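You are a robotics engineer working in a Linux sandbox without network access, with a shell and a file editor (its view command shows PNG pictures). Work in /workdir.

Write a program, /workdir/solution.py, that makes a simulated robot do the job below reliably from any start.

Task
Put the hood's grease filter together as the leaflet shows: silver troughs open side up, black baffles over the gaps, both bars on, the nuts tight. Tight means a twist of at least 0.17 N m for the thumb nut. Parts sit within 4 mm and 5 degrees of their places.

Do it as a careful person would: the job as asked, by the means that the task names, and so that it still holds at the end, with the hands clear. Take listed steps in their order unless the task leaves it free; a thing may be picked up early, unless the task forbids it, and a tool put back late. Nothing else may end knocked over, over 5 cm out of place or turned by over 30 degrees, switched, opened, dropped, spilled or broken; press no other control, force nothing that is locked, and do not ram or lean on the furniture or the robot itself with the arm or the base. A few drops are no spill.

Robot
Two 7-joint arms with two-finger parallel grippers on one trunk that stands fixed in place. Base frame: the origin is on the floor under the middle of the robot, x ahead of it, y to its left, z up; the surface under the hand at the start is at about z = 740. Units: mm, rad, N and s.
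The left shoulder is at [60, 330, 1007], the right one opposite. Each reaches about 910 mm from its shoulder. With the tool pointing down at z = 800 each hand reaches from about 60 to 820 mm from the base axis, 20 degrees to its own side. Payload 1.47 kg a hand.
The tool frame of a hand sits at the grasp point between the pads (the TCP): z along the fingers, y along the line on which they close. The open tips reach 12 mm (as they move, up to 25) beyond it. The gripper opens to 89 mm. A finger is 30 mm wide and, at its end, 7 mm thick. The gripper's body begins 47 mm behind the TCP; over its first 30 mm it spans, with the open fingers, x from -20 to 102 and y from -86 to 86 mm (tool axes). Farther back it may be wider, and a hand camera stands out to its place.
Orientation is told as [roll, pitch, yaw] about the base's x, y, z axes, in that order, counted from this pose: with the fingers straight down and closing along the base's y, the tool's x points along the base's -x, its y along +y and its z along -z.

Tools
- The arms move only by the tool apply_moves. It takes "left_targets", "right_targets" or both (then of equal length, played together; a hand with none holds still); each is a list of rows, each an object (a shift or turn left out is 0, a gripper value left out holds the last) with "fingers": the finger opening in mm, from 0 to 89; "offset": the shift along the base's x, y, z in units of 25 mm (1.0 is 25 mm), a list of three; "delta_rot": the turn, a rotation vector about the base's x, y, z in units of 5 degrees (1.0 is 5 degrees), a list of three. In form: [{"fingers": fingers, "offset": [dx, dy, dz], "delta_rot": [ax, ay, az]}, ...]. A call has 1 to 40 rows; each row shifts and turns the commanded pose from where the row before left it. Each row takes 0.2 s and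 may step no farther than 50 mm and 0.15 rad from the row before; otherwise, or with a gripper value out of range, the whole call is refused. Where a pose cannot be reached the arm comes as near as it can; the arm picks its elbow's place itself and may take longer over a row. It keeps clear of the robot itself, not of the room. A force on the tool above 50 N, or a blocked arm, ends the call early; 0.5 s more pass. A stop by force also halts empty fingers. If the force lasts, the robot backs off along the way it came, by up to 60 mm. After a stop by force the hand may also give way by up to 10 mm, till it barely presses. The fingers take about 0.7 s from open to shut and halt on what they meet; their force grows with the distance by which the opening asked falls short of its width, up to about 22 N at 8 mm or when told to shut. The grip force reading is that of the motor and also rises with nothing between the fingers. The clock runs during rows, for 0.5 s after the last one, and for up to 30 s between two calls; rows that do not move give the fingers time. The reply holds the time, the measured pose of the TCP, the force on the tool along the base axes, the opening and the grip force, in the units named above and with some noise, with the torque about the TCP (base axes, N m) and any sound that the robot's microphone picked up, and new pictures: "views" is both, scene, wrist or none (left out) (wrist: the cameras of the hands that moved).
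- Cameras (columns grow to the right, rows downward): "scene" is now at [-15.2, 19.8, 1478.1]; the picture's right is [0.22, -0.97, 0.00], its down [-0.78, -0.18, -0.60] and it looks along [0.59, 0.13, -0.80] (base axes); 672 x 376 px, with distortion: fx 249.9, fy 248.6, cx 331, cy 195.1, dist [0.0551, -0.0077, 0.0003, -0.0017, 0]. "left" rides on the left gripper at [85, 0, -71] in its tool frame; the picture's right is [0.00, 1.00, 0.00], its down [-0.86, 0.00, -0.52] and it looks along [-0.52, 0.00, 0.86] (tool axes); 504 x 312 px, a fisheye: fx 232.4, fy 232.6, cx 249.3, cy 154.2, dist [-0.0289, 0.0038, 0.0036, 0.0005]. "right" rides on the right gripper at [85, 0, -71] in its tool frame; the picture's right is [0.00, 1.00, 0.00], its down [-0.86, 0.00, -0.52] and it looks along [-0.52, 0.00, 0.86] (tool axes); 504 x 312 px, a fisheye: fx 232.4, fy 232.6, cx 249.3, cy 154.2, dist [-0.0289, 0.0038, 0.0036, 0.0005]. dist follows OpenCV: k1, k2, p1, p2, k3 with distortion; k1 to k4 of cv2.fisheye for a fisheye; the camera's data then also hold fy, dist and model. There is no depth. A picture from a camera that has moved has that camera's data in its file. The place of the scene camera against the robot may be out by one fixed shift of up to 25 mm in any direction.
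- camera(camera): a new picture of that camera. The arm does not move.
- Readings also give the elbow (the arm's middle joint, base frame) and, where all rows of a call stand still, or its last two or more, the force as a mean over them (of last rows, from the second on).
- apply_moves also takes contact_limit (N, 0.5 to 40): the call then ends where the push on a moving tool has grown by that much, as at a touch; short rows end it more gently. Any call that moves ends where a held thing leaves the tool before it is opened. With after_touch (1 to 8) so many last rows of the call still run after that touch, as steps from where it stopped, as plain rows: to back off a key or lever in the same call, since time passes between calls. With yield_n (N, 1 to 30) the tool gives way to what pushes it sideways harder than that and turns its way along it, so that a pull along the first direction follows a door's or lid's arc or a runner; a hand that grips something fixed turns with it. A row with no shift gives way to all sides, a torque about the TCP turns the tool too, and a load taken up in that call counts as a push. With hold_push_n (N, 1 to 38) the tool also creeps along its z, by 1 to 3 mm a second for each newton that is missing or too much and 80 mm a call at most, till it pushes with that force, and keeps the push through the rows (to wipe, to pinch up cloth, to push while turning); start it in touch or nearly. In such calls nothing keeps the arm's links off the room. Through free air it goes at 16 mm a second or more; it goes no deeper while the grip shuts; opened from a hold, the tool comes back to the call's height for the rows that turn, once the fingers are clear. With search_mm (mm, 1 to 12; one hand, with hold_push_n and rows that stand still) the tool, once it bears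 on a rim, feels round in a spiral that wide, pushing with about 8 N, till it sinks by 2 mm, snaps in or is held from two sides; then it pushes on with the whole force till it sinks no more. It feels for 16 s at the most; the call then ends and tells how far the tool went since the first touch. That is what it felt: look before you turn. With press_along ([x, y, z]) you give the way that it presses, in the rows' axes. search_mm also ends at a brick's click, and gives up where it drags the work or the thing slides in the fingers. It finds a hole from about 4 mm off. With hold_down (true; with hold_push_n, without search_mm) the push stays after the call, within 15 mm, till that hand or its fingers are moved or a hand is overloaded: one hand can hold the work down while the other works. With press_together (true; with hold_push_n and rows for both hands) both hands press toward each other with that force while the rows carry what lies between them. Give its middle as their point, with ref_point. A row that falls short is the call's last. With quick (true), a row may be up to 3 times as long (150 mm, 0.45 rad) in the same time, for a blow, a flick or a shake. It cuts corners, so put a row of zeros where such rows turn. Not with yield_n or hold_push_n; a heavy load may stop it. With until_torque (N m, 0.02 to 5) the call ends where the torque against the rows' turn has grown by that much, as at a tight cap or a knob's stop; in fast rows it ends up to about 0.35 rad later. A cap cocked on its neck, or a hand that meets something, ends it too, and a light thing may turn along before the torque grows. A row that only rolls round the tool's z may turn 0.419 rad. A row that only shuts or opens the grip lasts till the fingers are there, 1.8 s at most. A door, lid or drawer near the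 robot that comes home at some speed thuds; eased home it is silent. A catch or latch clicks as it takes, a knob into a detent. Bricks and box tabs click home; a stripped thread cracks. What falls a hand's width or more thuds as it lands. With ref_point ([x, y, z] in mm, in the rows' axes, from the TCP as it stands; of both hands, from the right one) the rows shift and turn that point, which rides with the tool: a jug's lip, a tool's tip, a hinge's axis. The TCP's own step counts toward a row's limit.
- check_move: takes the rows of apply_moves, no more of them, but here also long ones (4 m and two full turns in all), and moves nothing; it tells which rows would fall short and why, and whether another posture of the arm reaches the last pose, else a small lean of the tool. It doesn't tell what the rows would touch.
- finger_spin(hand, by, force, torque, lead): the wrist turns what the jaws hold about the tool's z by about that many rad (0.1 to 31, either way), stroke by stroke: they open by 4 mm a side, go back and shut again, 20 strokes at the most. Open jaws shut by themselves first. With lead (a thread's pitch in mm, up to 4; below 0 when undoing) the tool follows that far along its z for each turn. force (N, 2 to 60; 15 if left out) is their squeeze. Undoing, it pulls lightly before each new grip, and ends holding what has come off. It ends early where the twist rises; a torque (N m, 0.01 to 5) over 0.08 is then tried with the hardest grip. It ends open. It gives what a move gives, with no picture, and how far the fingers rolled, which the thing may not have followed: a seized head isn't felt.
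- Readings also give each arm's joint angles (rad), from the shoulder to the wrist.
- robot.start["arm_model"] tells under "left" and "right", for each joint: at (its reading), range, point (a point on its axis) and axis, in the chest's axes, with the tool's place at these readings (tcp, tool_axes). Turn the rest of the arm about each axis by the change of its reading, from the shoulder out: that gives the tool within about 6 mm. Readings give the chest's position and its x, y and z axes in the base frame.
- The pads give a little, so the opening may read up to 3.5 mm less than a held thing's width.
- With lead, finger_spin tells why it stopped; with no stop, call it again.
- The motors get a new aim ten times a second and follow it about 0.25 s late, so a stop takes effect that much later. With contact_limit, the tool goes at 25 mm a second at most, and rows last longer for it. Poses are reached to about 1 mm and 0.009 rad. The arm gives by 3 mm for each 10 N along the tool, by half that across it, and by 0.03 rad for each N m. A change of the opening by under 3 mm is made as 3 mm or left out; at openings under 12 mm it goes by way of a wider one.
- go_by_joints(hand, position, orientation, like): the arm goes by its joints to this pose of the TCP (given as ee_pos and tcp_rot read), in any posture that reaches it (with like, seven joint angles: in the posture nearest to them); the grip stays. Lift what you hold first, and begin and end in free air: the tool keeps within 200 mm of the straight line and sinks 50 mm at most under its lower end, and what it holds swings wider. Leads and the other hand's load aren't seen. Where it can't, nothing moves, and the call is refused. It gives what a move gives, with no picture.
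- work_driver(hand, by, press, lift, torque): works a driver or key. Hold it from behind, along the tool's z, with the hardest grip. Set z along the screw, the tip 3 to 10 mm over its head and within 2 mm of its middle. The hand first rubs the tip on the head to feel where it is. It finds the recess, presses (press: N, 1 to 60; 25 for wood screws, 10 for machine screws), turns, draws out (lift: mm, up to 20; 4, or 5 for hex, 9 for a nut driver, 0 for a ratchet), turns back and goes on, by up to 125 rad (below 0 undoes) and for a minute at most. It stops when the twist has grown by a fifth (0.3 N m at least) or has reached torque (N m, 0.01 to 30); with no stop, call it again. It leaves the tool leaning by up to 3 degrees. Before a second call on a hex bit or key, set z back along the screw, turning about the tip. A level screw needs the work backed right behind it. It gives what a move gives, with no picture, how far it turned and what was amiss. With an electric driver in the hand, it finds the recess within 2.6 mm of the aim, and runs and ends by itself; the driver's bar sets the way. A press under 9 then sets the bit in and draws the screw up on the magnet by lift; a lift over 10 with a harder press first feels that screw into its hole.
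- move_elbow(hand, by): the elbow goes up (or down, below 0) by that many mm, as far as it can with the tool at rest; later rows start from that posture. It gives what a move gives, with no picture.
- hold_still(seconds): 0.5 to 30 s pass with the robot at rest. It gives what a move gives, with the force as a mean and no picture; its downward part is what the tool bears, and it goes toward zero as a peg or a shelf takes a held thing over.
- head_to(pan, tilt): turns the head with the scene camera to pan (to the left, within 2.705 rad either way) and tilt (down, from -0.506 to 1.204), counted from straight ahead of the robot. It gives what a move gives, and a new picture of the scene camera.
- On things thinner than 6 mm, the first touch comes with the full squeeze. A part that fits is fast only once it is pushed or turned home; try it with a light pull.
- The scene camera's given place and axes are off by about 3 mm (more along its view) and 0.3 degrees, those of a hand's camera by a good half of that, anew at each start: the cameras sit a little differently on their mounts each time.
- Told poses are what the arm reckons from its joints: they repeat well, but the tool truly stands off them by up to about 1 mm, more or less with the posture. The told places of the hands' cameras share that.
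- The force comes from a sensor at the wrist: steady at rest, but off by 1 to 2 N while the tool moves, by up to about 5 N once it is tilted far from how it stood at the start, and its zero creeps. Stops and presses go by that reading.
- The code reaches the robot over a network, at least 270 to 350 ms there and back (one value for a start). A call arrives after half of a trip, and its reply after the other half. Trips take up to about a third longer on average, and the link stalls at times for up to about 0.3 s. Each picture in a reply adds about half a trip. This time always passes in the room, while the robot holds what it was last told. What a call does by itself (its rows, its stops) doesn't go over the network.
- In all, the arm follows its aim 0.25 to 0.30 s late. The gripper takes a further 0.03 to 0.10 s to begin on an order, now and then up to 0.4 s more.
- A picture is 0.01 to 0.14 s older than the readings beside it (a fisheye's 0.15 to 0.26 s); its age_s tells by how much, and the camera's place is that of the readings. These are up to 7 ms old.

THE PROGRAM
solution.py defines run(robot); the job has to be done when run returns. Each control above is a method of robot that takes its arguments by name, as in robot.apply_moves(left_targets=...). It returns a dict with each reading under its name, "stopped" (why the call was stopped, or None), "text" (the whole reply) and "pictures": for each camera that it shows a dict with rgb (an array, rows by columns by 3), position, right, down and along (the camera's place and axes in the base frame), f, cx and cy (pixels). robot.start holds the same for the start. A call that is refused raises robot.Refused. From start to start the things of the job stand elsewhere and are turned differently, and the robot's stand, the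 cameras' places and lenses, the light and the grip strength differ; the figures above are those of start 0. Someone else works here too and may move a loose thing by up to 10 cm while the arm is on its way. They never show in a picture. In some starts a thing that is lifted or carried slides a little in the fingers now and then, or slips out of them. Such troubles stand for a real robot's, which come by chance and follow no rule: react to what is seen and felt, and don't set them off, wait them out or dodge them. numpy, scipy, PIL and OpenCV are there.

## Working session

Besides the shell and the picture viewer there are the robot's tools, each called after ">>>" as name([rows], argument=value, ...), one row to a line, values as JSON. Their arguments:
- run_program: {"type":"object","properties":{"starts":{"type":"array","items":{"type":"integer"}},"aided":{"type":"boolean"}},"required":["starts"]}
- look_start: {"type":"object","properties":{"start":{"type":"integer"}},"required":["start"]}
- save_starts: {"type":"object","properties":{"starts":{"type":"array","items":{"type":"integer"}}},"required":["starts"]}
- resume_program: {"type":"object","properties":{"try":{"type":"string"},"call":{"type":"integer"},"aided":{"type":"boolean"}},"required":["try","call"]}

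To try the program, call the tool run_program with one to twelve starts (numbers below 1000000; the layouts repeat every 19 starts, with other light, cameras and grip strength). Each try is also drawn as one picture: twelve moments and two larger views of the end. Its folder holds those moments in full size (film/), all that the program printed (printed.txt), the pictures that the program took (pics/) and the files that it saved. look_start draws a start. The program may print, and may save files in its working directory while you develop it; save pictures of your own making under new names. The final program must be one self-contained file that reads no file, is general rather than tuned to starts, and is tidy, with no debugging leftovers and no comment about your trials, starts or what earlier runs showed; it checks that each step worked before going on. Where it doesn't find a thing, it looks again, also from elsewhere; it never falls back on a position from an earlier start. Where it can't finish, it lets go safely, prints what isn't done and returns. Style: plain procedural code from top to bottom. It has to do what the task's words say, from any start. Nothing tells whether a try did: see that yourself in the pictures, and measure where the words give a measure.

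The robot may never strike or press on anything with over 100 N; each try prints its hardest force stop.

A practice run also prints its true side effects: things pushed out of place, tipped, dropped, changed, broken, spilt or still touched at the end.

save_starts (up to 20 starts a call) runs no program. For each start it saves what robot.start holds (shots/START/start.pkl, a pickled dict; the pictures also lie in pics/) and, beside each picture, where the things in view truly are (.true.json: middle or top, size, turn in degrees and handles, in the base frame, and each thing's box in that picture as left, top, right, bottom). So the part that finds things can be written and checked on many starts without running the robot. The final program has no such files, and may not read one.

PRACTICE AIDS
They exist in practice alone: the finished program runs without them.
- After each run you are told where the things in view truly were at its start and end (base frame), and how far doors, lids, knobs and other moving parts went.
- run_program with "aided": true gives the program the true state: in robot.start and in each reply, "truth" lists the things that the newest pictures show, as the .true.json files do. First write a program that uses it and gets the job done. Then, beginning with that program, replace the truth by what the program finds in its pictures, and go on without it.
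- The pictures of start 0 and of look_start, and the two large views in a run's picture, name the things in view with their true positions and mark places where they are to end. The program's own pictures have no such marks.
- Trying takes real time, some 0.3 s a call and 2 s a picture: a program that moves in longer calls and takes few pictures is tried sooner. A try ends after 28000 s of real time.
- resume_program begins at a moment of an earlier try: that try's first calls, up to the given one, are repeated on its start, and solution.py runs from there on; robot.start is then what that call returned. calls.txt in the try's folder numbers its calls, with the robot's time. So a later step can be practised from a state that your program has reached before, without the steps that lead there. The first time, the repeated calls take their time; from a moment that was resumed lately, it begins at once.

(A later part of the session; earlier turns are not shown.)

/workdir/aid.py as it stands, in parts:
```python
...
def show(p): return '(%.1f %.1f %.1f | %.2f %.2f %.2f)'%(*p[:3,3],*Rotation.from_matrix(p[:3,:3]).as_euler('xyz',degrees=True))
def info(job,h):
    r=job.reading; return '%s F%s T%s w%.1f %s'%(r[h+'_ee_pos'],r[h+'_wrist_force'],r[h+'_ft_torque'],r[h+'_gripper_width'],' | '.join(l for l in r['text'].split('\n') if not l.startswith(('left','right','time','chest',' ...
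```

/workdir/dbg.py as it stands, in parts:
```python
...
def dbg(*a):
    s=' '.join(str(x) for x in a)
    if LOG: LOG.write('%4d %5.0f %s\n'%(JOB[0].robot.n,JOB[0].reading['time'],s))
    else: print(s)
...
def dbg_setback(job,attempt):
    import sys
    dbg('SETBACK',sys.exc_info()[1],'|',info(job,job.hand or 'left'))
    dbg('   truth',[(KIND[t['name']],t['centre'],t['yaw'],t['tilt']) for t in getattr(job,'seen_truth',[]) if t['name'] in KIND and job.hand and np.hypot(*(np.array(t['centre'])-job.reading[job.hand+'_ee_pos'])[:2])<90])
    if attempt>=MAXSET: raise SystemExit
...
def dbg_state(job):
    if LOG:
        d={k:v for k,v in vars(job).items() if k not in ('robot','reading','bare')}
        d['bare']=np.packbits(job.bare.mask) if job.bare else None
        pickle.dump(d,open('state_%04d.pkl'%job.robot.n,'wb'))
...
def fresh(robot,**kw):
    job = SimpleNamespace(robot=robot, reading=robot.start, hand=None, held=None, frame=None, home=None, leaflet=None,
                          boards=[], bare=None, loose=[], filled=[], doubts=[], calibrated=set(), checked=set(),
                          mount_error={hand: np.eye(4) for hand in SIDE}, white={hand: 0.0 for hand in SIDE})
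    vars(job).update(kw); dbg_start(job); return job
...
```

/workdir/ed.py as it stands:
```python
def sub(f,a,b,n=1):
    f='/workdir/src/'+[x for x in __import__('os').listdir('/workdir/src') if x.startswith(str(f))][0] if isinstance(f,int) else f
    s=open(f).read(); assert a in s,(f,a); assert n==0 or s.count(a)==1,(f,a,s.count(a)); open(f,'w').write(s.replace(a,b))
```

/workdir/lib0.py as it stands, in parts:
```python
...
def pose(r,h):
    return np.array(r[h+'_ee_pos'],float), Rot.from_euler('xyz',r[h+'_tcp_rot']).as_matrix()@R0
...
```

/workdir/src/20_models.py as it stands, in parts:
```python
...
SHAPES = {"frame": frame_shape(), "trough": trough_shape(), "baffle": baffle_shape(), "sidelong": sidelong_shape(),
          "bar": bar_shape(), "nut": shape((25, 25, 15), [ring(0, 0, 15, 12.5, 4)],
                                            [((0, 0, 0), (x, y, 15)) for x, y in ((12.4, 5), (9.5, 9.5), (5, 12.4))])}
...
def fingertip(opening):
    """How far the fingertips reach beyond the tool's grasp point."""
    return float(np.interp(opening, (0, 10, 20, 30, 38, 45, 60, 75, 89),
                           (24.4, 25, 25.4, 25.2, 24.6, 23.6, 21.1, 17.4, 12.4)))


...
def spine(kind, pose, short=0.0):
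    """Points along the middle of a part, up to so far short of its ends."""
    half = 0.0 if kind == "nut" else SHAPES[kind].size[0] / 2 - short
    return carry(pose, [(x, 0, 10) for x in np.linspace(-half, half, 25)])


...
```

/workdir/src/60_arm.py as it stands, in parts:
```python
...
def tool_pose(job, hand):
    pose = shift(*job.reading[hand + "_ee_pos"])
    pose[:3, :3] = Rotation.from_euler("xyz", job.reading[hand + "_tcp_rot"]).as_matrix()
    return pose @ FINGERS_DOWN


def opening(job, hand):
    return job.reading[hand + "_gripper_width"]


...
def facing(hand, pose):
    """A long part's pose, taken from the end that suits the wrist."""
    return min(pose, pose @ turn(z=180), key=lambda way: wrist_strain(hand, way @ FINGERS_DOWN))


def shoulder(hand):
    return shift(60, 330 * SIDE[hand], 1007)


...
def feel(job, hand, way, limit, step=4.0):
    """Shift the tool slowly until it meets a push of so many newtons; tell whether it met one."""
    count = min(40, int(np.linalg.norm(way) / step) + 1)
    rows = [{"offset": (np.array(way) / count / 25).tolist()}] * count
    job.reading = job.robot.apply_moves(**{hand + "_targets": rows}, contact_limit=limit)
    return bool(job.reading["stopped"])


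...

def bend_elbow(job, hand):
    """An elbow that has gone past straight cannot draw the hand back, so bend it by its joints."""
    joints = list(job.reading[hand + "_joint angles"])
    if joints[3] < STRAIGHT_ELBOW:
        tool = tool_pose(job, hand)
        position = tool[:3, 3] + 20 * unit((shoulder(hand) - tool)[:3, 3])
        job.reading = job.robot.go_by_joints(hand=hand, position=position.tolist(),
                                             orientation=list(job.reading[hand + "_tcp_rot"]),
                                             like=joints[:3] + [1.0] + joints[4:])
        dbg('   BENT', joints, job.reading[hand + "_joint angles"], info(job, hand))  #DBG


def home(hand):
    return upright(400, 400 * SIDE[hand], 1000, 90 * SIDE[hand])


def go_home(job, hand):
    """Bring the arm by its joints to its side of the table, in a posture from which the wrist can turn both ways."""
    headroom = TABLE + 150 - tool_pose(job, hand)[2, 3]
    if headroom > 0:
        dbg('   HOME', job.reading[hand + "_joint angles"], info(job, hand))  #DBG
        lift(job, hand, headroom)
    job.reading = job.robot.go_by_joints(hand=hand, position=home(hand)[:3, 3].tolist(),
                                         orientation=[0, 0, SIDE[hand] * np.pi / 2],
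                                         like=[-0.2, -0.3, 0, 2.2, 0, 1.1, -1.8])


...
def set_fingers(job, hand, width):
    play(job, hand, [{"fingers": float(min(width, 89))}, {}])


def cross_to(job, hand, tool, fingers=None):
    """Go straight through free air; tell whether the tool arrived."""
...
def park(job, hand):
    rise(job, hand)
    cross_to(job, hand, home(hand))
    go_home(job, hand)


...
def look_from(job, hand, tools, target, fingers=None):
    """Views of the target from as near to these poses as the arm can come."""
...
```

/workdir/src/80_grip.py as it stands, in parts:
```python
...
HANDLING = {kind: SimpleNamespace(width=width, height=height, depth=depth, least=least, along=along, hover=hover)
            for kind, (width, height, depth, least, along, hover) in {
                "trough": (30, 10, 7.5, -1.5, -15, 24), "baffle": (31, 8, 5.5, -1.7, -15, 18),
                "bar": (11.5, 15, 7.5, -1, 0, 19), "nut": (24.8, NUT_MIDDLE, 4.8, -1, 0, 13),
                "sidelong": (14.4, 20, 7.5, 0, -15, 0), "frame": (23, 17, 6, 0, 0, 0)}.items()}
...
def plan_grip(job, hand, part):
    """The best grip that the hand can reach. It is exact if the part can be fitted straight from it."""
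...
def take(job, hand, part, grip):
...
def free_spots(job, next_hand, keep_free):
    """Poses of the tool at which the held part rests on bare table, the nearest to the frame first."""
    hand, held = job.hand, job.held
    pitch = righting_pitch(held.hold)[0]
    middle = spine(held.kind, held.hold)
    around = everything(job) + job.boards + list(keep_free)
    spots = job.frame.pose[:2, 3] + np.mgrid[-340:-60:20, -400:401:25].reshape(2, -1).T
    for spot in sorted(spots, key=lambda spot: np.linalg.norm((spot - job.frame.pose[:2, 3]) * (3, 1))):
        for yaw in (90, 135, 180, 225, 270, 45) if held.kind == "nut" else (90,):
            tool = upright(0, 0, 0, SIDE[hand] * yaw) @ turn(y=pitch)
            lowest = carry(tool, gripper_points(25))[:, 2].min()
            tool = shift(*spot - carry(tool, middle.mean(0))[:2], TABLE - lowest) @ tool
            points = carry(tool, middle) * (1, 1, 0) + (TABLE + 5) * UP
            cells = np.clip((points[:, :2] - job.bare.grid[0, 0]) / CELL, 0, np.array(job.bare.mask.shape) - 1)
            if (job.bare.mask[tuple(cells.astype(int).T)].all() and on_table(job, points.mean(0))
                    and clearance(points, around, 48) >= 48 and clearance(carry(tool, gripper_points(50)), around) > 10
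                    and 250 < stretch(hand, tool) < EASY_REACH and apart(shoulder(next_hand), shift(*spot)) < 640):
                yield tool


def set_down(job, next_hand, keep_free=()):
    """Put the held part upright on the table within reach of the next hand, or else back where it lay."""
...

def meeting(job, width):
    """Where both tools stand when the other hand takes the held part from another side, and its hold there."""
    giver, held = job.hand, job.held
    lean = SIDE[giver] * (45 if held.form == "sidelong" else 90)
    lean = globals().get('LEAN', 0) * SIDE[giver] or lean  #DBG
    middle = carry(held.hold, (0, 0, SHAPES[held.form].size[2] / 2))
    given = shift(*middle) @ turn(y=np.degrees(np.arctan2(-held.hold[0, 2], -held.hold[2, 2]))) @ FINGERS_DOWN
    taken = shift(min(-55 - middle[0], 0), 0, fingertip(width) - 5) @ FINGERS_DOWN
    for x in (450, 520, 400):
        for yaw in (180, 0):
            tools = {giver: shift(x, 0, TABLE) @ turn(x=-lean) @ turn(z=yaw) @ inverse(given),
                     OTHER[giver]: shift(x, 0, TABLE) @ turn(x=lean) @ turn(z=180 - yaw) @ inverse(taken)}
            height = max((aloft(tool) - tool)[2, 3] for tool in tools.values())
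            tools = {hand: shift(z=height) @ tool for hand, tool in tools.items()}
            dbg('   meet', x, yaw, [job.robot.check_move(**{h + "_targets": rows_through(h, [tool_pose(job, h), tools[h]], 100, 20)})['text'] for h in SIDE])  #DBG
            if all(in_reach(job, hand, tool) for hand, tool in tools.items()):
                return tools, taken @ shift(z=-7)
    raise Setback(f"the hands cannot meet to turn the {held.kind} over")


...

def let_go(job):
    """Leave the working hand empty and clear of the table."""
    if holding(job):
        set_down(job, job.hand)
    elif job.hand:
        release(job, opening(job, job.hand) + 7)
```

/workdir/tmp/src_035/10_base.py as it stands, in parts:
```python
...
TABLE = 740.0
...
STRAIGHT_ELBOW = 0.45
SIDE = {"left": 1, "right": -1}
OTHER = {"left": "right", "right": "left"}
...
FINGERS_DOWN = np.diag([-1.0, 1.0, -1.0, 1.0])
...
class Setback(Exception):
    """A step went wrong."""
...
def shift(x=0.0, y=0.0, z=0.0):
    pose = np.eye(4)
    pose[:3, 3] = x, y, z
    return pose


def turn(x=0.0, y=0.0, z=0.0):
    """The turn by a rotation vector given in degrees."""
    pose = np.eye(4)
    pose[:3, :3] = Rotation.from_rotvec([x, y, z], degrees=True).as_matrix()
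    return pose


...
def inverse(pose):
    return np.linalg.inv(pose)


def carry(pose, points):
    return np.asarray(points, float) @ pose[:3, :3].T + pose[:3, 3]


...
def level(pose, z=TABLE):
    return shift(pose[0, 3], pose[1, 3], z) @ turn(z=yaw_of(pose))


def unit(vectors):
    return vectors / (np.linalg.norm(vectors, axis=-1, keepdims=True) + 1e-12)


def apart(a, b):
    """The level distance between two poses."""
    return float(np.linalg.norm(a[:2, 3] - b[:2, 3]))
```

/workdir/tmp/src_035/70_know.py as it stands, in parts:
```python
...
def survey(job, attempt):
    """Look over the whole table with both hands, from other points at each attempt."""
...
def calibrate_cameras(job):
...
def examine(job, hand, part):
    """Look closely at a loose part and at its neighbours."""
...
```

```bash
cd /workdir && grep -v meet runs/037_start198/log.txt | cut -c1-170 | sed -n 8,60p; sed -n '/^ *9[0-9] /p;/^ *10[0-9] /p;/^ *11[0-2] /p' runs/037_start198/joints.txt | cut -c1-150
```

```text
  44    92 examine left trough (456.3 328.5 744.8 | -14.33 0.15 89.62) 0.88 
  45    92    grip w30/43 room 5.0 shallow 0.0 exact 0 cost -7.5
  47    96    near (449.3 313.6 771.7 | -14.33 0.15 89.62) seen 0.92 0.7
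  48    98    aim 1 (0.3 -0.0 0.5 | 0.16 0.19 0.20)
  50   102    shut [449.2, 313.6, 772.4] F[0.2, -0.8, 0.3] T[0.18, 0.04, 0.04] w30.0 
  59   123    taken [409.8, -18.4, 888.7] F[-0.1, -0.3, 0.5] T[-0.18, -0.05, 0.26] w30.0  [464.7, 18.4, 888.7] F[2.4, -3.2, 2.6] T[-0.04, 0.34, -0.47] w30.0 
  72   147    down (362.1 83.9 765.3 | 0.00 0.00 -90.00) above 0.5 True
  80   156 LOOKED trough 90 (362.1 43.9 740.0 | 0.00 0.00 -90.00)
  88   171 examine left trough (550.2 286.5 748.3 | 1.84 -0.20 93.03) 0.81 
  89   171    grip w30/43 room 5.0 shallow 0.0 exact 1 cost -10.5
  91   175    near (551.4 271.7 775.7 | 0.00 -0.00 93.07) seen 0.86 0.2
  93   178    aim 0.7 (-0.0 0.1 0.8 | 0.17 -0.11 0.25)
  95   183    shut [551.8, 271.8, 774.9] F[-0.3, -0.5, 0.8] T[0.11, 0.01, 0.01] w30.0 
 104   200    taken [409.2, -13.4, 844.2] F[-0.9, 2.7, 2.0] T[-0.08, -0.11, 0.09] w15.5  [465.2, 14.2, 843.7] F[1.3, -4.9, -3.5] T[0.31, 0.08, 0.04] w30.0 
 111   217    down (282.1 83.9 765.3 | 0.00 0.00 -90.00) above 34.0 True
 111   217 SETBACK the trough could not be set down | [280.8, 83.8, 799.3] F[0.2, 0.3, 0.1] T[-0.03, 0.02, 0.0] w12.7 stopped in row 8 (right hand): the force on the tool
 111   217    truth []
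 123   225    SHORT (511.7 223.1 824.1 | 0.00 -0.00 93.07) (88.9 165.8 -0.6 | -0.11 0.29 -123.52) [3.061, -1.354, -1.56, 1.833, -1.363, 1.524, 1.11]
 123   225    HOME [3.061, -1.354, -1.56, 1.833, -1.363, 1.524, 1.11] [350.9, 125.4, 824.7] F[0.4, 0.7, -0.1] T[-0.07, 0.03, 0.01] w12.7 
 127   239    down (551.4 271.7 775.7 | 0.00 -0.00 93.07) above 42.6 False
  90 apply left [552.3, 271.6, 830.3] [0.002, -0.002, 1.629] [0.042, 0.276, 0.077, 2.117, -0.031, 0.754, -1.374] [190.0, 320.0, 1274.9]
  92 apply left [550.6, 271.8, 808.4] [-0.003, 0.007, 1.618] [0.038, 0.311, 0.08, 2.143, -0.03, 0.682, -1.386] [199.1, 321.1, 1270.1]
  93 apply left [551.3, 271.7, 806.9] [-0.003, -0.002, 1.62] [0.044, 0.318, 0.075, 2.138, -0.042, 0.684, -1.374] [201.1, 319.9, 1268.9]
  94 apply left [552.2, 271.8, 775.0] [-0.003, -0.002, 1.62] [0.045, 0.389, 0.073, 2.145, -0.052, 0.606, -1.367] [219.2, 319.1, 1258.0]
  95 apply left [551.8, 271.8, 774.9] [-0.003, -0.002, 1.62] [0.045, 0.389, 0.073, 2.145, -0.052, 0.607, -1.367] [219.2, 319.1, 1258.0]
  96 apply left [551.6, 271.6, 823.9] [-0.003, -0.002, 1.62] [0.037, 0.283, 0.084, 2.128, -0.038, 0.73, -1.377] [192.3, 321.1, 1274.1]
 101 apply left [465.2, 13.7, 843.9] [0.791, -0.005, 3.14] [0.105, 0.253, 0.377, 2.278, 1.25, 0.642, -0.597] [177.9, 298.0, 1279.0]
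 102 apply right [409.4, -47.0, 876.1] [0.785, -0.005, 0.005] [1.967, -0.649, -1.515, 2.609, 0.297, 0.26, -3.068] [175.9, -470.8, 1242.0]
 103 apply right [410.0, -14.2, 843.9] [0.787, -0.007, 0.002] [2.22, -0.787, -1.77, 2.578, -0.152, 0.106, -2.733] [231.0, -470.0, 1206.2]
 104 apply right [409.2, -13.4, 844.2] [0.786, -0.009, 0.005] [2.222, -0.784, -1.77, 2.578, -0.152, 0.106, -2.733] [230.8, -469.0, 1207.0]
 105 apply left [465.7, 14.3, 844.0] [0.784, -0.002, -3.14] [0.108, 0.25, 0.377, 2.279, 1.248, 0.634, -0.592] [177.1, 298.0, 1279.0]
 106 apply left [464.6, 56.4, 886.6] [0.784, -0.002, -3.138] [0.042, 0.089, 0.323, 2.337, 1.145, 0.778, -0.518] [134.9, 310.0, 1293.9]
 107 apply left [400.2, 400.7, 1001.1] [-0.001, 0.0, 1.574] [-0.164, -0.438, -0.035, 2.367, -0.016, 1.213, -1.759] [-16.1, 319.0, 1295.0]
 108 go_by left [400.4, 400.2, 999.6] [0.0, -0.001, 1.574] [-0.164, -0.438, -0.033, 2.368, -0.016, 1.21, -1.756] [-16.1, 319.0, 1295.0]
 110 apply right [283.1, 84.8, 824.9] [0.005, 0.0, -1.564] [3.061, -0.579, -1.918, 2.176, -0.73, 0.89, 0.017] [239.2, -295.1, 1242.1]
 111 apply right [280.8, 83.8, 799.3] [-0.002, 0.0, -1.566] [3.054, -0.721, -1.908, 2.175, -0.899, 0.92, 0.124] [270.1, -298.8, 1216.0]
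```

```bash
cd /workdir && grep -n "taken" runs/037_start204/log.txt | cut -c1-40; awk '$1>=56 && $1<=70 || $1>=108 && $1<=125' runs/037_start204/joints.txt | cut -c1-150
```

```text
14:  60   120    taken [409.7, -17.8, 88
29: 114   213    taken [410.7, 13.2, 843
38: 154   282    taken [409.5, 18.6, 889
  57 apply left [465.2, 19.1, 890.0] [1.566, 0.003, -3.141] [-0.117, 0.478, 0.302, 2.281, 1.658, 1.382, -1.192] [240.0, 334.9, 1244.0]
  58 apply right [409.1, -63.7, 890.1] [1.569, 0.002, 0.0] [1.676, -1.838, -1.97, 2.592, -0.548, 0.398, -3.061] [137.0, -600.9, 910.1]
  59 apply right [410.1, -17.8, 889.8] [1.567, 0.004, 0.0] [1.859, -1.845, -1.963, 2.562, -0.588, 0.244, -3.023] [184.8, -580.9, 908.0]
  60 apply right [409.7, -17.8, 889.8] [1.569, 0.002, 0.0] [1.857, -1.847, -1.965, 2.562, -0.588, 0.244, -3.025] [184.8, -580.9, 908.0]
  61 apply left [464.9, 19.2, 889.5] [1.573, 0.006, -3.142] [-0.117, 0.483, 0.302, 2.281, 1.66, 1.386, -1.199] [241.0, 336.0, 1243.1]
  62 apply left [465.4, 78.7, 889.8] [1.571, 0.006, -3.14] [-0.208, 0.463, 0.229, 2.304, 1.532, 1.477, -1.189] [234.9, 355.1, 1246.1]
  63 apply left [399.7, 400.7, 1000.3] [0.0, 0.0, 1.574] [-0.33, -0.442, 0.108, 2.367, 0.049, 1.215, -1.817] [-12.0, 299.1, 1294.2]
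  64 go_by left [399.8, 400.0, 999.8] [0.002, 0.0, 1.574] [-0.182, -0.438, -0.019, 2.368, -0.01, 1.213, -1.763] [-15.9, 317.1, 1294.8]
  66 apply right [479.9, 82.8, 824.1] [0.003, -0.002, -1.572] [3.063, -0.99, -1.96, 1.639, -0.977, 1.211, -0.239] [319.1, -302.1, 1151.1]
  67 apply right [477.8, 83.0, 765.5] [0.002, -0.009, -1.569] [3.068, -1.141, -1.962, 1.642, -1.14, 1.196, -0.176] [338.2, -302.0, 1110.9]
  68 apply right [477.5, 82.4, 765.8] [0.002, 0.0, -1.569] [3.058, -1.141, -1.958, 1.651, -1.14, 1.185, -0.175] [338.2, -305.0, 1111.0]
  69 apply right [477.8, 82.4, 823.9] [0.002, 0.0, -1.571] [3.028, -1.065, -1.874, 1.639, -1.065, 1.272, -0.202] [328.0, -310.2, 1134.8]
  70 apply right [448.1, -17.2, 839.5] [0.004, -0.002, -1.569] [2.628, -0.946, -1.714, 2.021, -1.038, 1.204, -0.211] [295.9, -404.0, 1172.0]
 111 apply right [465.6, -14.3, 845.5] [-0.785, -0.005, 3.138] [0.051, 0.251, 0.435, 2.279, 1.229, 0.625, -0.578] [178.1, -302.2, 1279.1]
 112 apply left [411.2, 45.7, 875.7] [-0.782, 0.0, 0.005] [1.979, -0.644, -1.52, 2.604, 0.302, 0.257, -3.058] [177.0, 469.2, 1243.0]
 113 apply left [410.4, 13.0, 843.4] [-0.782, 0.0, 0.007] [2.231, -0.782, -1.775, 2.574, -0.157, 0.103, -2.714] [232.0, 468.0, 1207.9]
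 114 apply left [410.7, 13.2, 843.4] [-0.79, 0.0, 0.002] [2.225, -0.794, -1.777, 2.573, -0.161, 0.108, -2.723] [233.0, 470.0, 1205.1]
 115 apply right [465.8, -14.1, 845.7] [-0.782, -0.002, 3.138] [0.052, 0.25, 0.436, 2.281, 1.229, 0.62, -0.576] [177.0, -302.0, 1279.1]
 116 apply right [465.0, -56.8, 887.9] [-0.782, 0.0, 3.136] [-0.016, 0.087, 0.382, 2.337, 1.136, 0.773, -0.511] [134.0, -311.9, 1294.9]
 117 apply right [401.0, -400.7, 1000.1] [-0.002, 0.0, -1.569] [-0.211, -0.433, 0.005, 2.363, 0.003, 1.213, -1.778] [-13.0, -314.0, 1294.8]
 118 go_by right [399.5, -399.8, 1000.1] [0.0, -0.005, -1.569] [-0.155, -0.44, -0.037, 2.368, -0.023, 1.211, -1.754] [-17.0, -320.0, 1294.1]
 120 apply left [437.7, 252.4, 823.2] [0.002, 0.0, 1.573] [1.388, -0.065, -1.192, 2.534, -0.099, 0.634, -1.293] [108.0, 337.9, 1301.1]
 121 apply left [438.0, 252.2, 773.2] [0.0, -0.002, 1.571] [1.236, 0.232, -0.983, 2.541, 0.405, 0.504, -1.663] [133.1, 254.0, 1285.0]
 122 apply left [438.1, 252.4, 773.2] [0.0, -0.002, 1.571] [1.236, 0.232, -0.983, 2.543, 0.405, 0.504, -1.665] [133.1, 254.0, 1285.0]
 123 apply left [437.9, 252.0, 824.0] [-0.002, 0.0, 1.571] [1.381, -0.072, -1.183, 2.536, -0.112, 0.635, -1.283] [108.1, 339.9, 1301.0]
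 124 apply left [468.2, 354.0, 839.8] [-0.002, 0.0, 1.569] [1.269, 0.016, -1.328, 2.442, 0.023, 0.695, -1.648] [114.0, 329.0, 1299.9]
```

```bash
cd /workdir && cat > /tmp/e1.py <<'EOF'
from ed import sub
import re
sub(60,'''def bend_elbow(job, hand):
    """An elbow that has gone past straight cannot draw the hand back, so bend it by its joints."""
    joints = list(job.reading[hand + "_joint angles"])
    if joints[3] < STRAIGHT_ELBOW:
        tool = tool_pose(job, hand)
        position = tool[:3, 3] + 20 * unit((shoulder(hand) - tool)[:3, 3])
        job.reading = job.robot.go_by_joints(hand=hand, position=position.tolist(),
                                             orientation=list(job.reading[hand + "_tcp_rot"]),
                                             like=joints[:3] + [1.0] + joints[4:])
''','''def swing_to(job, hand, tool, posture):
    """Go to the pose by the joints, which end as near to this posture as they can."""
    orientation = Rotation.from_matrix((tool @ FINGERS_DOWN)[:3, :3]).as_euler("xyz")
    job.reading = job.robot.go_by_joints(hand=hand, position=tool[:3, 3].tolist(), orientation=orientation.tolist(),
                                         like=posture)


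def bend_elbow(job, hand):
    """An elbow that has gone past straight cannot draw the hand back, so bend it by its joints."""
    joints = list(job.reading[hand + "_joint angles"])
    if joints[3] < STRAIGHT_ELBOW:
        tool = tool_pose(job, hand)
        swing_to(job, hand, shift(*20 * unit((shoulder(hand) - tool)[:3, 3])) @ tool, joints[:3] + [1.0] + joints[4:])
''')
sub(60,'''    job.reading = job.robot.go_by_joints(hand=hand, position=home(hand)[:3, 3].tolist(),
                                         orientation=[0, 0, SIDE[hand] * np.pi / 2],
                                         like=[-0.2, -0.3, 0, 2.2, 0, 1.1, -1.8])
''','''    swing_to(job, hand, home(hand), [-0.2, -0.3, 0, 2.2, 0, 1.1, -1.8])
''')
s=open('src/80_grip.py').read()
a=s.index('def meeting('); b=s.index('def let_go(')
s=s[:a]+'''def meeting(job):
    """Where both tools stand when the other hand takes the held part from another side, and its hold there."""
    giver, held = job.hand, job.held
    lean = SIDE[giver] * (45 if held.form == "sidelong" else 90)
    lean = globals().get('LEAN', 0) * SIDE[giver] or lean  #DBG
    middle = carry(held.hold, (0, 0, SHAPES[held.form].size[2] / 2))
    given = shift(*middle) @ turn(y=np.degrees(np.arctan2(-held.hold[0, 2], -held.hold[2, 2]))) @ FINGERS_DOWN
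    taken = shift(min(-55 - middle[0], 0), 0, fingertip(30) - 5) @ FINGERS_DOWN
    point = shift(480, 0, TABLE + 200)
    return (point @ turn(x=-lean) @ turn(z=180) @ inverse(given), point @ turn(x=lean) @ inverse(taken),
            taken @ shift(z=-7))


def turn_over(job):
    """Pass the held trough or baffle to the other hand so that it turns onto another side."""
    giver, taker, held = job.hand, OTHER[job.hand], job.held
    width, lay = HANDLING[held.kind].width, held.grip.tool @ held.hold
    width = globals().get('WIDTH', width)  #DBG
    giving, taking, hold = meeting(job)
    go_home(job, giver)
    swing_to(job, taker, taking @ shift(z=-150), [0, 0.2, 0.3, 2.2, 1.4, 1.1, 2.2])
    try:
        swing_to(job, giver, giving, [0, 0.2, 0.3, 2.2, 1.4, 1.1, -0.9])
        if not cross_to(job, taker, taking @ shift(z=-45), 50) or feel(job, taker, 45 * taking[:3, 2], 4):
            dbg('   met', info(job, taker))  #DBG
            raise Setback(f"the {taker} hand does not get to the {held.kind}")
        set_fingers(job, taker, 0)
        dbg('   taken', info(job, taker), info(job, giver))  #DBG
        if abs(opening(job, taker) - width) > 4:
            raise Setback(f"the {taker} hand did not get hold of the {held.kind}")
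        grip = SimpleNamespace(tool=facing(taker, level(lay, lay[2, 3])) @ inverse(hold), width=width, exact=False)
        job.hand, job.held = taker, SimpleNamespace(kind=held.kind, form=held.kind, hold=hold, grip=grip)
    finally:
        free = OTHER[job.hand]
        set_fingers(job, free, 50)
        cross_to(job, free, tool_pose(job, free) @ shift(z=-120))
        go_home(job, free)
        go_home(job, job.hand)


'''+s[b:]
s=s.replace('middle = spine(held.kind, held.hold)','middle = spine(held.form, held.hold)')
open('src/80_grip.py','w').write(s)
EOF
python3 - < /tmp/e1.py
cat > exp18.py <<'EOF'
def run(robot):
    global LEAN,WIDTH
    job=fresh(robot)
    go_home(job,'left'); go_home(job,'right'); survey(job,0); calibrate_cameras(job)
    done=[]
    for kind,LEAN,WIDTH in (('trough',90,30),('baffle',90,31),('trough',45,16),('baffle',45,14),('trough',90,30),('baffle',90,31)):
        try:
            part=min((p for p in job.loose if p.kind==kind and p.pose[2,3]>743 and not any(p is q for q in done)),key=lambda p:p.pose[0,3])
            done.append(part)
            hand=min(SIDE,key=lambda h:apart(shoulder(h),part.pose))
            examine(job,hand,part); grip=plan_grip(job,hand,part)
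            if not grip: continue
            take(job,hand,part,grip)
            turn_over(job)
            if LEAN==45: job.held.form='sidelong'
            set_down(job,job.hand)
            p=job.loose[-1]; p.pose[2,3]=740
            for h in (job.hand,OTHER[job.hand]):
                if apart(shoulder(h),p.pose)>700: continue
                above = facing(h, level(p.pose, 740)) @ FINGERS_DOWN
                look_from(job, h, [above @ shift(*offset) for offset in ((-60, -30, -100), (0, 0, -125), (30, 35, -75))], p.pose, 89)
                dbg('LOOKED',kind,LEAN,h,show(p.pose))
        except (Setback,robot.Refused,ValueError) as e:
            print(kind,LEAN,e); dbg_setback(job,0); let_go(job)
    dbg_state(job)
    survey(job,1); dbg('SURVEYED'); survey(job,2); dbg('SURVEYED'); park(job,job.hand); dbg_state(job)
EOF
./build.sh aid.py dbg.py exp18.py; cat t29.py; cat t30.py; cat dev.py | head -60
```

```text
# dataset of close looks at troughs and baffles: best score of each form
exec(open('dev.py').read())
from multiprocessing import Pool
import time
def items():
    out=[]
    for f in sorted(glob.glob('runs/02[4-8]_*/log.txt')+glob.glob('runs/035_*/log.txt')):
        run=f.split('/')[1]; L=open(f).read().split('\n')
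        if not mounts(run) or len(mounts(run))<2: continue
        for i,l in enumerate(L):
            w=l.split()
            if len(w)>5 and w[2]=='examine' and w[4] in('trough','baffle'):
                out.append((run,int(w[0]),w[4],P6(l[l.index('('):l.index(')')]),float(l[l.index(')')+1:].split()[0]),'SETBACK' in L[i+1]))
    return out
def views_at(run,n):
    pm=picmap(run); M=mounts(run); fs=[pm[k] for k in sorted(pm) if k<=n][-3:]
    V=[make_view(loadpic(f),89,M[f.split('_')[-1]]) for f in fs]
    h=fs[0].split('_')[-1]; own=[make_view(loadpic(pm[k]),89,np.eye(4)) for k in sorted(pm)[:10] if pm[k].endswith(h)]
    c=white_of(own)
    for v in V: v.log-=c
    return V
def work(it):
    run,n,kind,pose,score,bad=it; V=views_at(run,n); r={}
    for form in ('trough','baffle','sidelong'):
        starts=[pose@shift(y=y,z=z) for z in (-12,-6,0,6,12) for y in ((0,) if form!='sidelong' else (-7,0,7))]
        p,s=best_fit(form,starts,V,(4,2,2,4,1,1)); r[form]=(p,s)
    return it,r,finish(V,kind,pose)
if __name__=='__main__':
    I=items(); print(len(I)); t=time.time()
    R=Pool(os.cpu_count()).map(work,I); print(time.time()-t,os.cpu_count()); pickle.dump(R,open('tmp/forms.pkl','wb'))
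exec(open('dev.py').read())
R=pickle.load(open('tmp/forms.pkl','rb'))
def flipped(it): return it[0]=='035_start204' and it[1]>380
for kind in ('trough','baffle'):
    other='baffle' if kind=='trough' else 'trough'
    G=[(it,r,f) for it,r,f in R if it[2]==kind and not it[5] and not flipped(it)]
    print(kind,len(G),'own',np.percentile([r[kind][1] for it,r,f in G],[0,2,10,50,90]).round(2))
    for o in (other,'sidelong'):
        print('  margin',o,np.percentile([r[kind][1]-r[o][1] for it,r,f in G],[0,1,2,5,10,50,90]).round(2),' dz',np.percentile([(r[o][0]-r[kind][0])[2,3] for it,r,f in G],[2,10,50,90,98]).round(1))
    print('  bright',np.percentile([f[1] for it,r,f in G],[0,1,5,50,95,99,100]).round(2))
    for it,r,f in G:
        if r[kind][1]-max(r[other][1],r['sidelong'][1])<0.03: print('   ',it[0],it[1],show(it[3]),{k:(round(v[1],2),round(v[0][2,3])) for k,v in r.items()},round(f[1],2))
print()
for it,r,f in [x for x in R if flipped(x[0])][:12]: print('   ',it[0],it[1],show(it[3]),{k:(round(v[1],2),round(v[0][2,3])) for k,v in r.items()},round(f[1],2))
import glob,json,pickle,os,sys
for _f in sorted(glob.glob('/workdir/src/*.py')): exec(compile(open(_f).read(),_f,'exec'))
def loadpic(path):
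    p=json.load(open(path+'.json')); p['rgb']=cv2.imread(path+'.png')[:,:,::-1].copy(); return p
def save(name,ims,cols=2):
    H=max(i.shape[0] for i in ims); W=max(i.shape[1] for i in ims); rows=(len(ims)+cols-1)//cols
    M=np.zeros((rows*H,cols*W,3),np.uint8)
    for k,i in enumerate(ims): M[k//cols*H:k//cols*H+i.shape[0],k%cols*W:k%cols*W+i.shape[1]]=i
    cv2.imwrite('/workdir/tmp/'+name,M[:,:,::-1])
def draw(view,parts,s=2,mask=False,label=''):
    im=cv2.resize(view.rgb,None,fx=s,fy=s,interpolation=cv2.INTER_CUBIC)
    if mask:
        for c in cv2.findContours(cv2.resize(view.open,None,fx=s,fy=s),cv2.RETR_LIST,cv2.CHAIN_APPROX_NONE)[0]: cv2.drawContours(im,[c],0,(0,255,255),1)
    col={'frame':(0,255,0),'trough':(0,200,255),'baffle':(255,0,255),'bar':(255,255,0),'nut':(255,0,0)}
    for k,pose in parts:
        e=edges_from(k,(inverse(pose)@view.camera)[:3,3]); uv=project(view,carry(pose,e[:,:3]))
        for u in uv[in_sight(view,uv)]:
            x,y=int((u[0]+.5)*s),int((u[1]+.5)*s); im[y:y+1+(s>=2),x:x+1+(s>=2)]=col.get(k,(255,255,255))
    cv2.putText(im,label,(3,14),0,0.45,(0,255,0),1)
    return im
DATA={int(p.split('start')[1].split('/')[0]):p for p in sorted(glob.glob('/workdir/runs/*/data.pkl'))}
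def data(n): return pickle.load(open(DATA[n],'rb'))
def views_of(L): return [make_view(p,w,np.eye(4)) for h,p,w,t in L]
exec(open('/workdir/aid.py').read())
def put(im,txt):
    im=im.copy(); cv2.putText(im,str(txt),(3,14),0,0.45,(0,255,0),1); return im
def match(parts,pose,kinds,tol=6):
    for p in parts:
        if p.kind in kinds and apart(p.pose,pose)<tol and (p.kind=='nut' or abs((yaw_of(p.pose)-yaw_of(pose)+90)%180-90)<3): return p
def balanced(D):
    V=views_of(D['survey']); W=[]
    for h in (0,1):
        px=np.vstack([v.log[v.open>0][::20] for v in V[5*h:5*h+5]]); px=px[px[:,0]>np.median(px[:,0])]; u=px[:,0]-px[:,1]
        g=px[u<np.percentile(u,50)]; w=np.median(g-g[:,1:2],0); W.append(w)
        for v in V[5*h:5*h+5]: v.log=v.log-w
    return V,W
def patch(v,c,r=30,s=3,parts=()):
    u=project(v,np.array(c,float)); im=draw(v,parts,s) if parts else cv2.resize(v.rgb,None,fx=s,fy=s,interpolation=cv2.INTER_CUBIC)
    return cv2.getRectSubPix(im,(2*r*s,2*r*s),(float(u[0]*s),float(u[1]*s)))
import re
def P6(s):
    v=[float(x) for x in re.findall(r'-?\d+\.?\d*',s)]; p=shift(*v[:3]); p[:3,:3]=Rotation.from_euler('xyz',v[3:6],degrees=True).as_matrix(); return p
def mounts(run):
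    return {l.split()[3]:P6(l[l.index('('):l.index(')')]) for l in open('/workdir/runs/%s/log.txt'%run) if ' cal ' in l}
def rv(run,n,w):
    f=glob.glob('/workdir/runs/%s/pics/%03d_*.png'%(run,n))[0][:-4]; return make_view(loadpic(f),w,mounts(run)[f.split('_')[-1]])
def picmap(run):
    calls=[int(l.split()[0]) for l in open('/workdir/runs/%s/calls.txt'%run) if l.split()[3]=='camera']
    files=sorted((f[:-4] for f in glob.glob('/workdir/runs/%s/pics/*.png'%run) if '/000_' not in f),key=lambda f:int(f.split('/')[-1].split('_')[0]))
    return dict(zip(calls,files))
def rv(run,n,w):
    f=picmap(run)[n]; return make_view(loadpic(f),w,mounts(run).get(f.split('_')[-1],np.eye(4)))
```

>>> run_program(starts=[198,204,301,305])

```text
start 198: the program crashed; ended at 506 s after 241 calls; force stops 0; side effects: filter trough2 is still touched; picture: runs/038_start198/film.png
truly, at the start (base frame, mm): filter frame middle [582.0, 44.0, 759.0], turned -7.0 degrees; silver trough middle [454.0, 329.0, 752.0], turned 0.0 degrees; silver trough middle [550.0, 286.0, 756.0], turned 3.0 degrees; silver trough middle [625.0, 315.0, 756.0], turned 0.0 degrees; silver trough middle [685.0, 315.0, 756.0], turned 0.0 degrees; silver trough middle [765.0, 265.0, 756.0], turned 176.0 degrees; black baffle middle [565.0, -235.0, 755.0], turned 0.0 degrees; black baffle middle [625.0, -235.0, 755.0], turned 0.0 degrees; black baffle middle [685.0, -235.0, 755.0], turned 0.0 degrees; black baffle middle [745.0, -235.0, 755.0], turned 0.0 degrees; clamp bar middle [630.0, 453.0, 759.0], turned 0.0 degrees; clamp bar middle [630.0, -373.0, 759.0], turned 0.0 degrees; thumb nut middle [459.0, -120.0, 747.0], turned -118.0 degrees; thumb nut middle [473.0, -230.0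, 755.0], turned -126.0 degrees; thumb nut middle [463.0, -293.0, 751.0], turned 168.0 degrees; thumb nut middle [509.0, -156.0, 755.0], turned 57.0 degrees
truly, at the end (base frame, mm): filter frame middle [582.0, 44.0, 759.0], turned -7.0 degrees; silver trough middle [382.0, 116.0, 748.0], turned 180.0 degrees; silver trough middle [303.0, 41.0, 755.0], turned 0.0 degrees; silver trough middle [518.0, 187.0, 806.0], turned -180.0 degrees; silver trough middle [685.0, 315.0, 756.0], turned 0.0 degrees; silver trough middle [765.0, 265.0, 756.0], turned 176.0 degrees; black baffle middle [382.0, 444.0, 747.0], turned 180.0 degrees; black baffle middle [241.0, 45.0, 755.0], turned 180.0 degrees; black baffle middle [685.0, -235.0, 755.0], turned 0.0 degrees; black baffle middle [745.0, -235.0, 755.0], turned 0.0 degrees; clamp bar middle [630.0, 453.0, 759.0], turned 0.0 degrees; clamp bar middle [630.0, -373.0, 759.0], turned 0.0 degrees; thumb nut middle [459.0, -120.0, 747.0], turned -118.0 degrees; thumb nut middle [463.0, -293.0, 751.0], turned 168.0 degrees; trough board middle [630.0, 345.0, 744.0], turned -90.0 degrees; grease filter leaflet middle [900.0, 40.0, 873.0], turned -90.0 degrees
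trough 90 the trough could not be set down
Traceback (most recent call last):
  File "solution.py", line 1736, in run
    set_down(job,job.hand)
    ~~~~~~~~^^^^^^^^^^^^^^
  File "solution.py", line 1284, in set_down
    raise Setback(f"the {held.kind} could not be set down")
<run_path>.Setback: the trough could not be set down

During handling of the above exception, another exception occurred:

Traceback (most recent call last):
  File "solution.py", line 1744, in run
    print(kind,LEAN,e); dbg_setback(job,0); let_go(job)
                                            ~~~~~~^^^^^
  File "solution.py", line 1334, in let_go
    set_down(job, job.hand)
    ~~~~~~~~^^^^^^^^^^^^^^^
  File "solution.py", line 1284, in set_down
    raise Setback(f"the {held.kind} could not be set down")
<run_path>.Setback: the trough could not be set down

start 204: the program crashed; ended at 491 s after 243 calls; force stops 0; side effects: filter trough2 is still touched; picture: runs/038_start204/film.png
truly, at the start (base frame, mm): filter frame middle [658.0, 43.0, 759.0], turned -88.0 degrees; silver trough middle [535.0, 319.0, 756.0], turned -2.0 degrees; silver trough middle [595.0, 317.0, 756.0], turned -2.0 degrees; silver trough middle [655.0, 315.0, 756.0], turned -2.0 degrees; silver trough middle [714.0, 313.0, 756.0], turned -2.0 degrees; silver trough middle [774.0, 311.0, 756.0], turned -2.0 degrees; black baffle middle [615.0, -235.0, 755.0], turned 0.0 degrees; black baffle middle [675.0, -235.0, 755.0], turned 0.0 degrees; black baffle middle [735.0, -235.0, 755.0], turned 0.0 degrees; black baffle middle [812.0, -208.0, 755.0], turned -176.0 degrees; clamp bar middle [664.0, 453.0, 759.0], turned -2.0 degrees; clamp bar middle [680.0, -373.0, 759.0], turned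 0.0 degrees; thumb nut middle [512.0, -170.0, 751.0], turned 94.0 degrees; thumb nut middle [500.0, -229.0, 752.0], turned 94.0 degrees; thumb nut middle [535.0, -276.0, 755.0], turned 136.0 degrees; thumb nut middle [511.0, -336.0, 749.0], turned 153.0 degrees
truly, at the end (base frame, mm): filter frame middle [658.0, 43.0, 759.0], turned -88.0 degrees; silver trough middle [479.0, 45.0, 748.0], turned -180.0 degrees; silver trough middle [399.0, 44.0, 755.0], turned 0.0 degrees; silver trough middle [532.0, 175.0, 799.0], turned 178.0 degrees; silver trough middle [714.0, 313.0, 756.0], turned -2.0 degrees; silver trough middle [774.0, 311.0, 756.0], turned -2.0 degrees; black baffle middle [439.0, 293.0, 747.0], turned -180.0 degrees; black baffle middle [332.0, 43.0, 755.0], turned -180.0 degrees; black baffle middle [735.0, -235.0, 755.0], turned 0.0 degrees; black baffle middle [812.0, -208.0, 755.0], turned -176.0 degrees; clamp bar middle [664.0, 453.0, 759.0], turned -2.0 degrees; clamp bar middle [680.0, -373.0, 759.0], turned 0.0 degrees; thumb nut middle [512.0, -170.0, 751.0], turned 94.0 degrees; thumb nut middle [511.0, -336.0, 749.0], turned 153.0 degrees; trough board middle [660.0, 345.0, 744.0], turned -92.0 degrees; grease filter leaflet middle [950.0, 40.0, 873.0], turned -90.0 degrees
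trough 90 the trough could not be set down
Traceback (most recent call last):
  File "solution.py", line 1736, in run
    set_down(job,job.hand)
    ~~~~~~~~^^^^^^^^^^^^^^
  File "solution.py", line 1284, in set_down
    raise Setback(f"the {held.kind} could not be set down")
<run_path>.Setback: the trough could not be set down

During handling of the above exception, another exception occurred:

Traceback (most recent call last):
  File "solution.py", line 1744, in run
    print(kind,LEAN,e); dbg_setback(job,0); let_go(job)
                                            ~~~~~~^^^^^
  File "solution.py", line 1334, in let_go
    set_down(job, job.hand)
    ~~~~~~~~^^^^^^^^^^^^^^^
  File "solution.py", line 1284, in set_down
    raise Setback(f"the {held.kind} could not be set down")
<run_path>.Setback: the trough could not be set down

start 301: the program crashed; ended at 150 s after 96 calls; force stops 0; side effects: filter trough0 is still touched; picture: runs/038_start301/film.png
truly, at the start (base frame, mm): filter frame middle [572.0, 47.0, 759.0], turned -97.0 degrees; silver trough middle [460.0, 413.0, 753.0], turned 179.0 degrees; silver trough middle [565.0, 315.0, 756.0], turned 0.0 degrees; silver trough middle [625.0, 315.0, 756.0], turned 0.0 degrees; silver trough middle [685.0, 315.0, 756.0], turned 0.0 degrees; silver trough middle [745.0, 315.0, 756.0], turned 0.0 degrees; black baffle middle [546.0, -231.0, 755.0], turned -1.0 degrees; black baffle middle [606.0, -231.0, 755.0], turned -1.0 degrees; black baffle middle [666.0, -232.0, 755.0], turned -1.0 degrees; black baffle middle [726.0, -233.0, 755.0], turned -1.0 degrees; clamp bar middle [630.0, 453.0, 759.0], turned 0.0 degrees; clamp bar middle [609.0, -369.0, 759.0], turned -1.0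 degrees; thumb nut middle [487.0, -150.0, 755.0], turned -91.0 degrees; thumb nut middle [461.0, -197.0, 755.0], turned -168.0 degrees; thumb nut middle [486.0, -260.0, 755.0], turned -91.0 degrees; thumb nut middle [467.0, -326.0, 755.0], turned -112.0 degrees
truly, at the end (base frame, mm): filter frame middle [572.0, 47.0, 759.0], turned -97.0 degrees; silver trough middle [450.0, 112.0, 881.0], turned 37.0 degrees; silver trough middle [565.0, 315.0, 756.0], turned 0.0 degrees; silver trough middle [625.0, 315.0, 756.0], turned 0.0 degrees; silver trough middle [685.0, 315.0, 756.0], turned 0.0 degrees; silver trough middle [745.0, 315.0, 756.0], turned 0.0 degrees; black baffle middle [546.0, -231.0, 755.0], turned -1.0 degrees; black baffle middle [606.0, -231.0, 755.0], turned -1.0 degrees; black baffle middle [666.0, -232.0, 755.0], turned -1.0 degrees; black baffle middle [726.0, -233.0, 755.0], turned -1.0 degrees; clamp bar middle [630.0, 453.0, 759.0], turned 0.0 degrees; clamp bar middle [609.0, -369.0, 759.0], turned -1.0 degrees; thumb nut middle [487.0, -150.0, 755.0], turned -91.0 degrees; thumb nut middle [461.0, -197.0, 755.0], turned -168.0 degrees; thumb nut middle [486.0, -260.0, 755.0], turned -91.0 degrees; thumb nut middle [467.0, -326.0, 755.0], turned -112.0 degrees
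, -1.8])
    ~~~~~~~~^^^^^^^^^^^^^^^^^^^^^^^^^^^^^^^^^^^^^^^^^^^^^^^^^^^^^^^^^^^
  File "solution.py", line 741, in swing_to
    job.reading = job.robot.go_by_joints(hand=hand, position=tool[:3, 3].tolist(), orientation=orientation.tolist(),
                  ~~~~~~~~~~~~~~~~~~~~~~^^^^^^^^^^^^^^^^^^^^^^^^^^^^^^^^^^^^^^^^^^^^^^^^^^^^^^^^^^^^^^^^^^^^^^^^^^^^
                                         like=posture)
                                         ^^^^^^^^^^^^^
  File "solution.py", line 1683, in f
    s.n+=1; r=getattr(s.r,k)(**kw)
              ~~~~~~~~~~~~~~^^^^^^
           ~~~~~~~~~~~~^^
Refused: it found no way there; nothing moved

During handling of the above exception, another exception occurred:

Traceback (most recent call last):
  File "solution.py", line 1744, in run
    print(kind,LEAN,e); dbg_setback(job,0); let_go(job)
                                            ~~~~~~^^^^^
  File "solution.py", line 1334, in let_go
    set_down(job, job.hand)
    ~~~~~~~~^^^^^^^^^^^^^^^
  File "solution.py", line 1277, in set_down
    travel(job, hand, tool)
    ~~~~~~^^^^^^^^^^^^^^^^^
  File "solution.py", line 808, in travel
    go_home(job, hand)
    ~~~~~~~^^^^^^^^^^^
  File "solution.py", line 764, in go_home
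    swing_to(job, hand, home(hand), [-0.2, -0.3, 0, 2.2, 0, 1.1, -1.8])
    ~~~~~~~~^^^^^^^^^^^^^^^^^^^^^^^^^^^^^^^^^^^^^^^^^^^^^^^^^^^^^^^^^^^
  File "solution.py", line 741, in swing_to
    job.reading = job.robot.go_by_joints(hand=hand, position=tool[:3, 3].tolist(), orientation=orientation.tolist(),
                  ~~~~~~~~~~~~~~~~~~~~~~^^^^^^^^^^^^^^^^^^^^^^^^^^^^^^^^^^^^^^^^^^^^^^^^^^^^^^^^^^^^^^^^^^^^^^^^^^^^
  File "solution.py", line 1683, in f
    s.n+=1; r=getattr(s.r,k)(**kw)
              ~~~~~~~~~~~~~~^^^^^^
Refused: it found no way there; nothing moved

start 305: the program crashed; ended at 602 s after 292 calls; force stops 0; side effects: filter cover2 is still touched; picture: runs/038_start305/film.png
truly, at the start (base frame, mm): filter frame middle [581.0, 11.0, 759.0], turned 10.0 degrees; silver trough middle [458.0, 247.0, 755.0], turned -146.0 degrees; silver trough middle [565.0, 265.0, 756.0], turned 0.0 degrees; silver trough middle [625.0, 265.0, 756.0], turned 0.0 degrees; silver trough middle [685.0, 265.0, 756.0], turned 0.0 degrees; silver trough middle [745.0, 265.0, 756.0], turned 0.0 degrees; black baffle middle [565.0, -240.0, 755.0], turned -176.0 degrees; black baffle middle [615.0, -283.0, 755.0], turned 1.0 degrees; black baffle middle [673.0, -243.0, 755.0], turned -174.0 degrees; black baffle middle [735.0, -279.0, 755.0], turned 1.0 degrees; clamp bar middle [630.0, 403.0, 759.0], turned 0.0 degrees; clamp bar middle [623.0, -420.0, 759.0], turned 1.0 degrees; thumb nut middle [678.0, -370.0, 755.0], turned -179.0 degrees; thumb nut middle [494.0, -261.0, 755.0], turned -89.0 degrees; thumb nut middle [446.0, -259.0, 752.0], turned -86.0 degrees; thumb nut middle [478.0, -354.0, 755.0], turned -174.0 degrees
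truly, at the end (base frame, mm): 
baffle 90 the baffle could not be set down
Traceback (most recent call last):
  File "solution.py", line 1736, in run
    set_down(job,job.hand)
    ~~~~~~~~^^^^^^^^^^^^^^
  File "solution.py", line 1284, in set_down
    raise Setback(f"the {held.kind} could not be set down")
<run_path>.Setback: the baffle could not be set down

During handling of the above exception, another exception occurred:

Traceback (most recent call last):
  File "solution.py", line 1744, in run
    print(kind,LEAN,e); dbg_setback(job,0); let_go(job)
                                            ~~~~~~^^^^^
  File "solution.py", line 1334, in let_go
    set_down(job, job.hand)
    ~~~~~~~~^^^^^^^^^^^^^^^
  File "solution.py", line 1284, in set_down
    raise Setback(f"the {held.kind} could not be set down")
<run_path>.Setback: the baffle could not be set down
```

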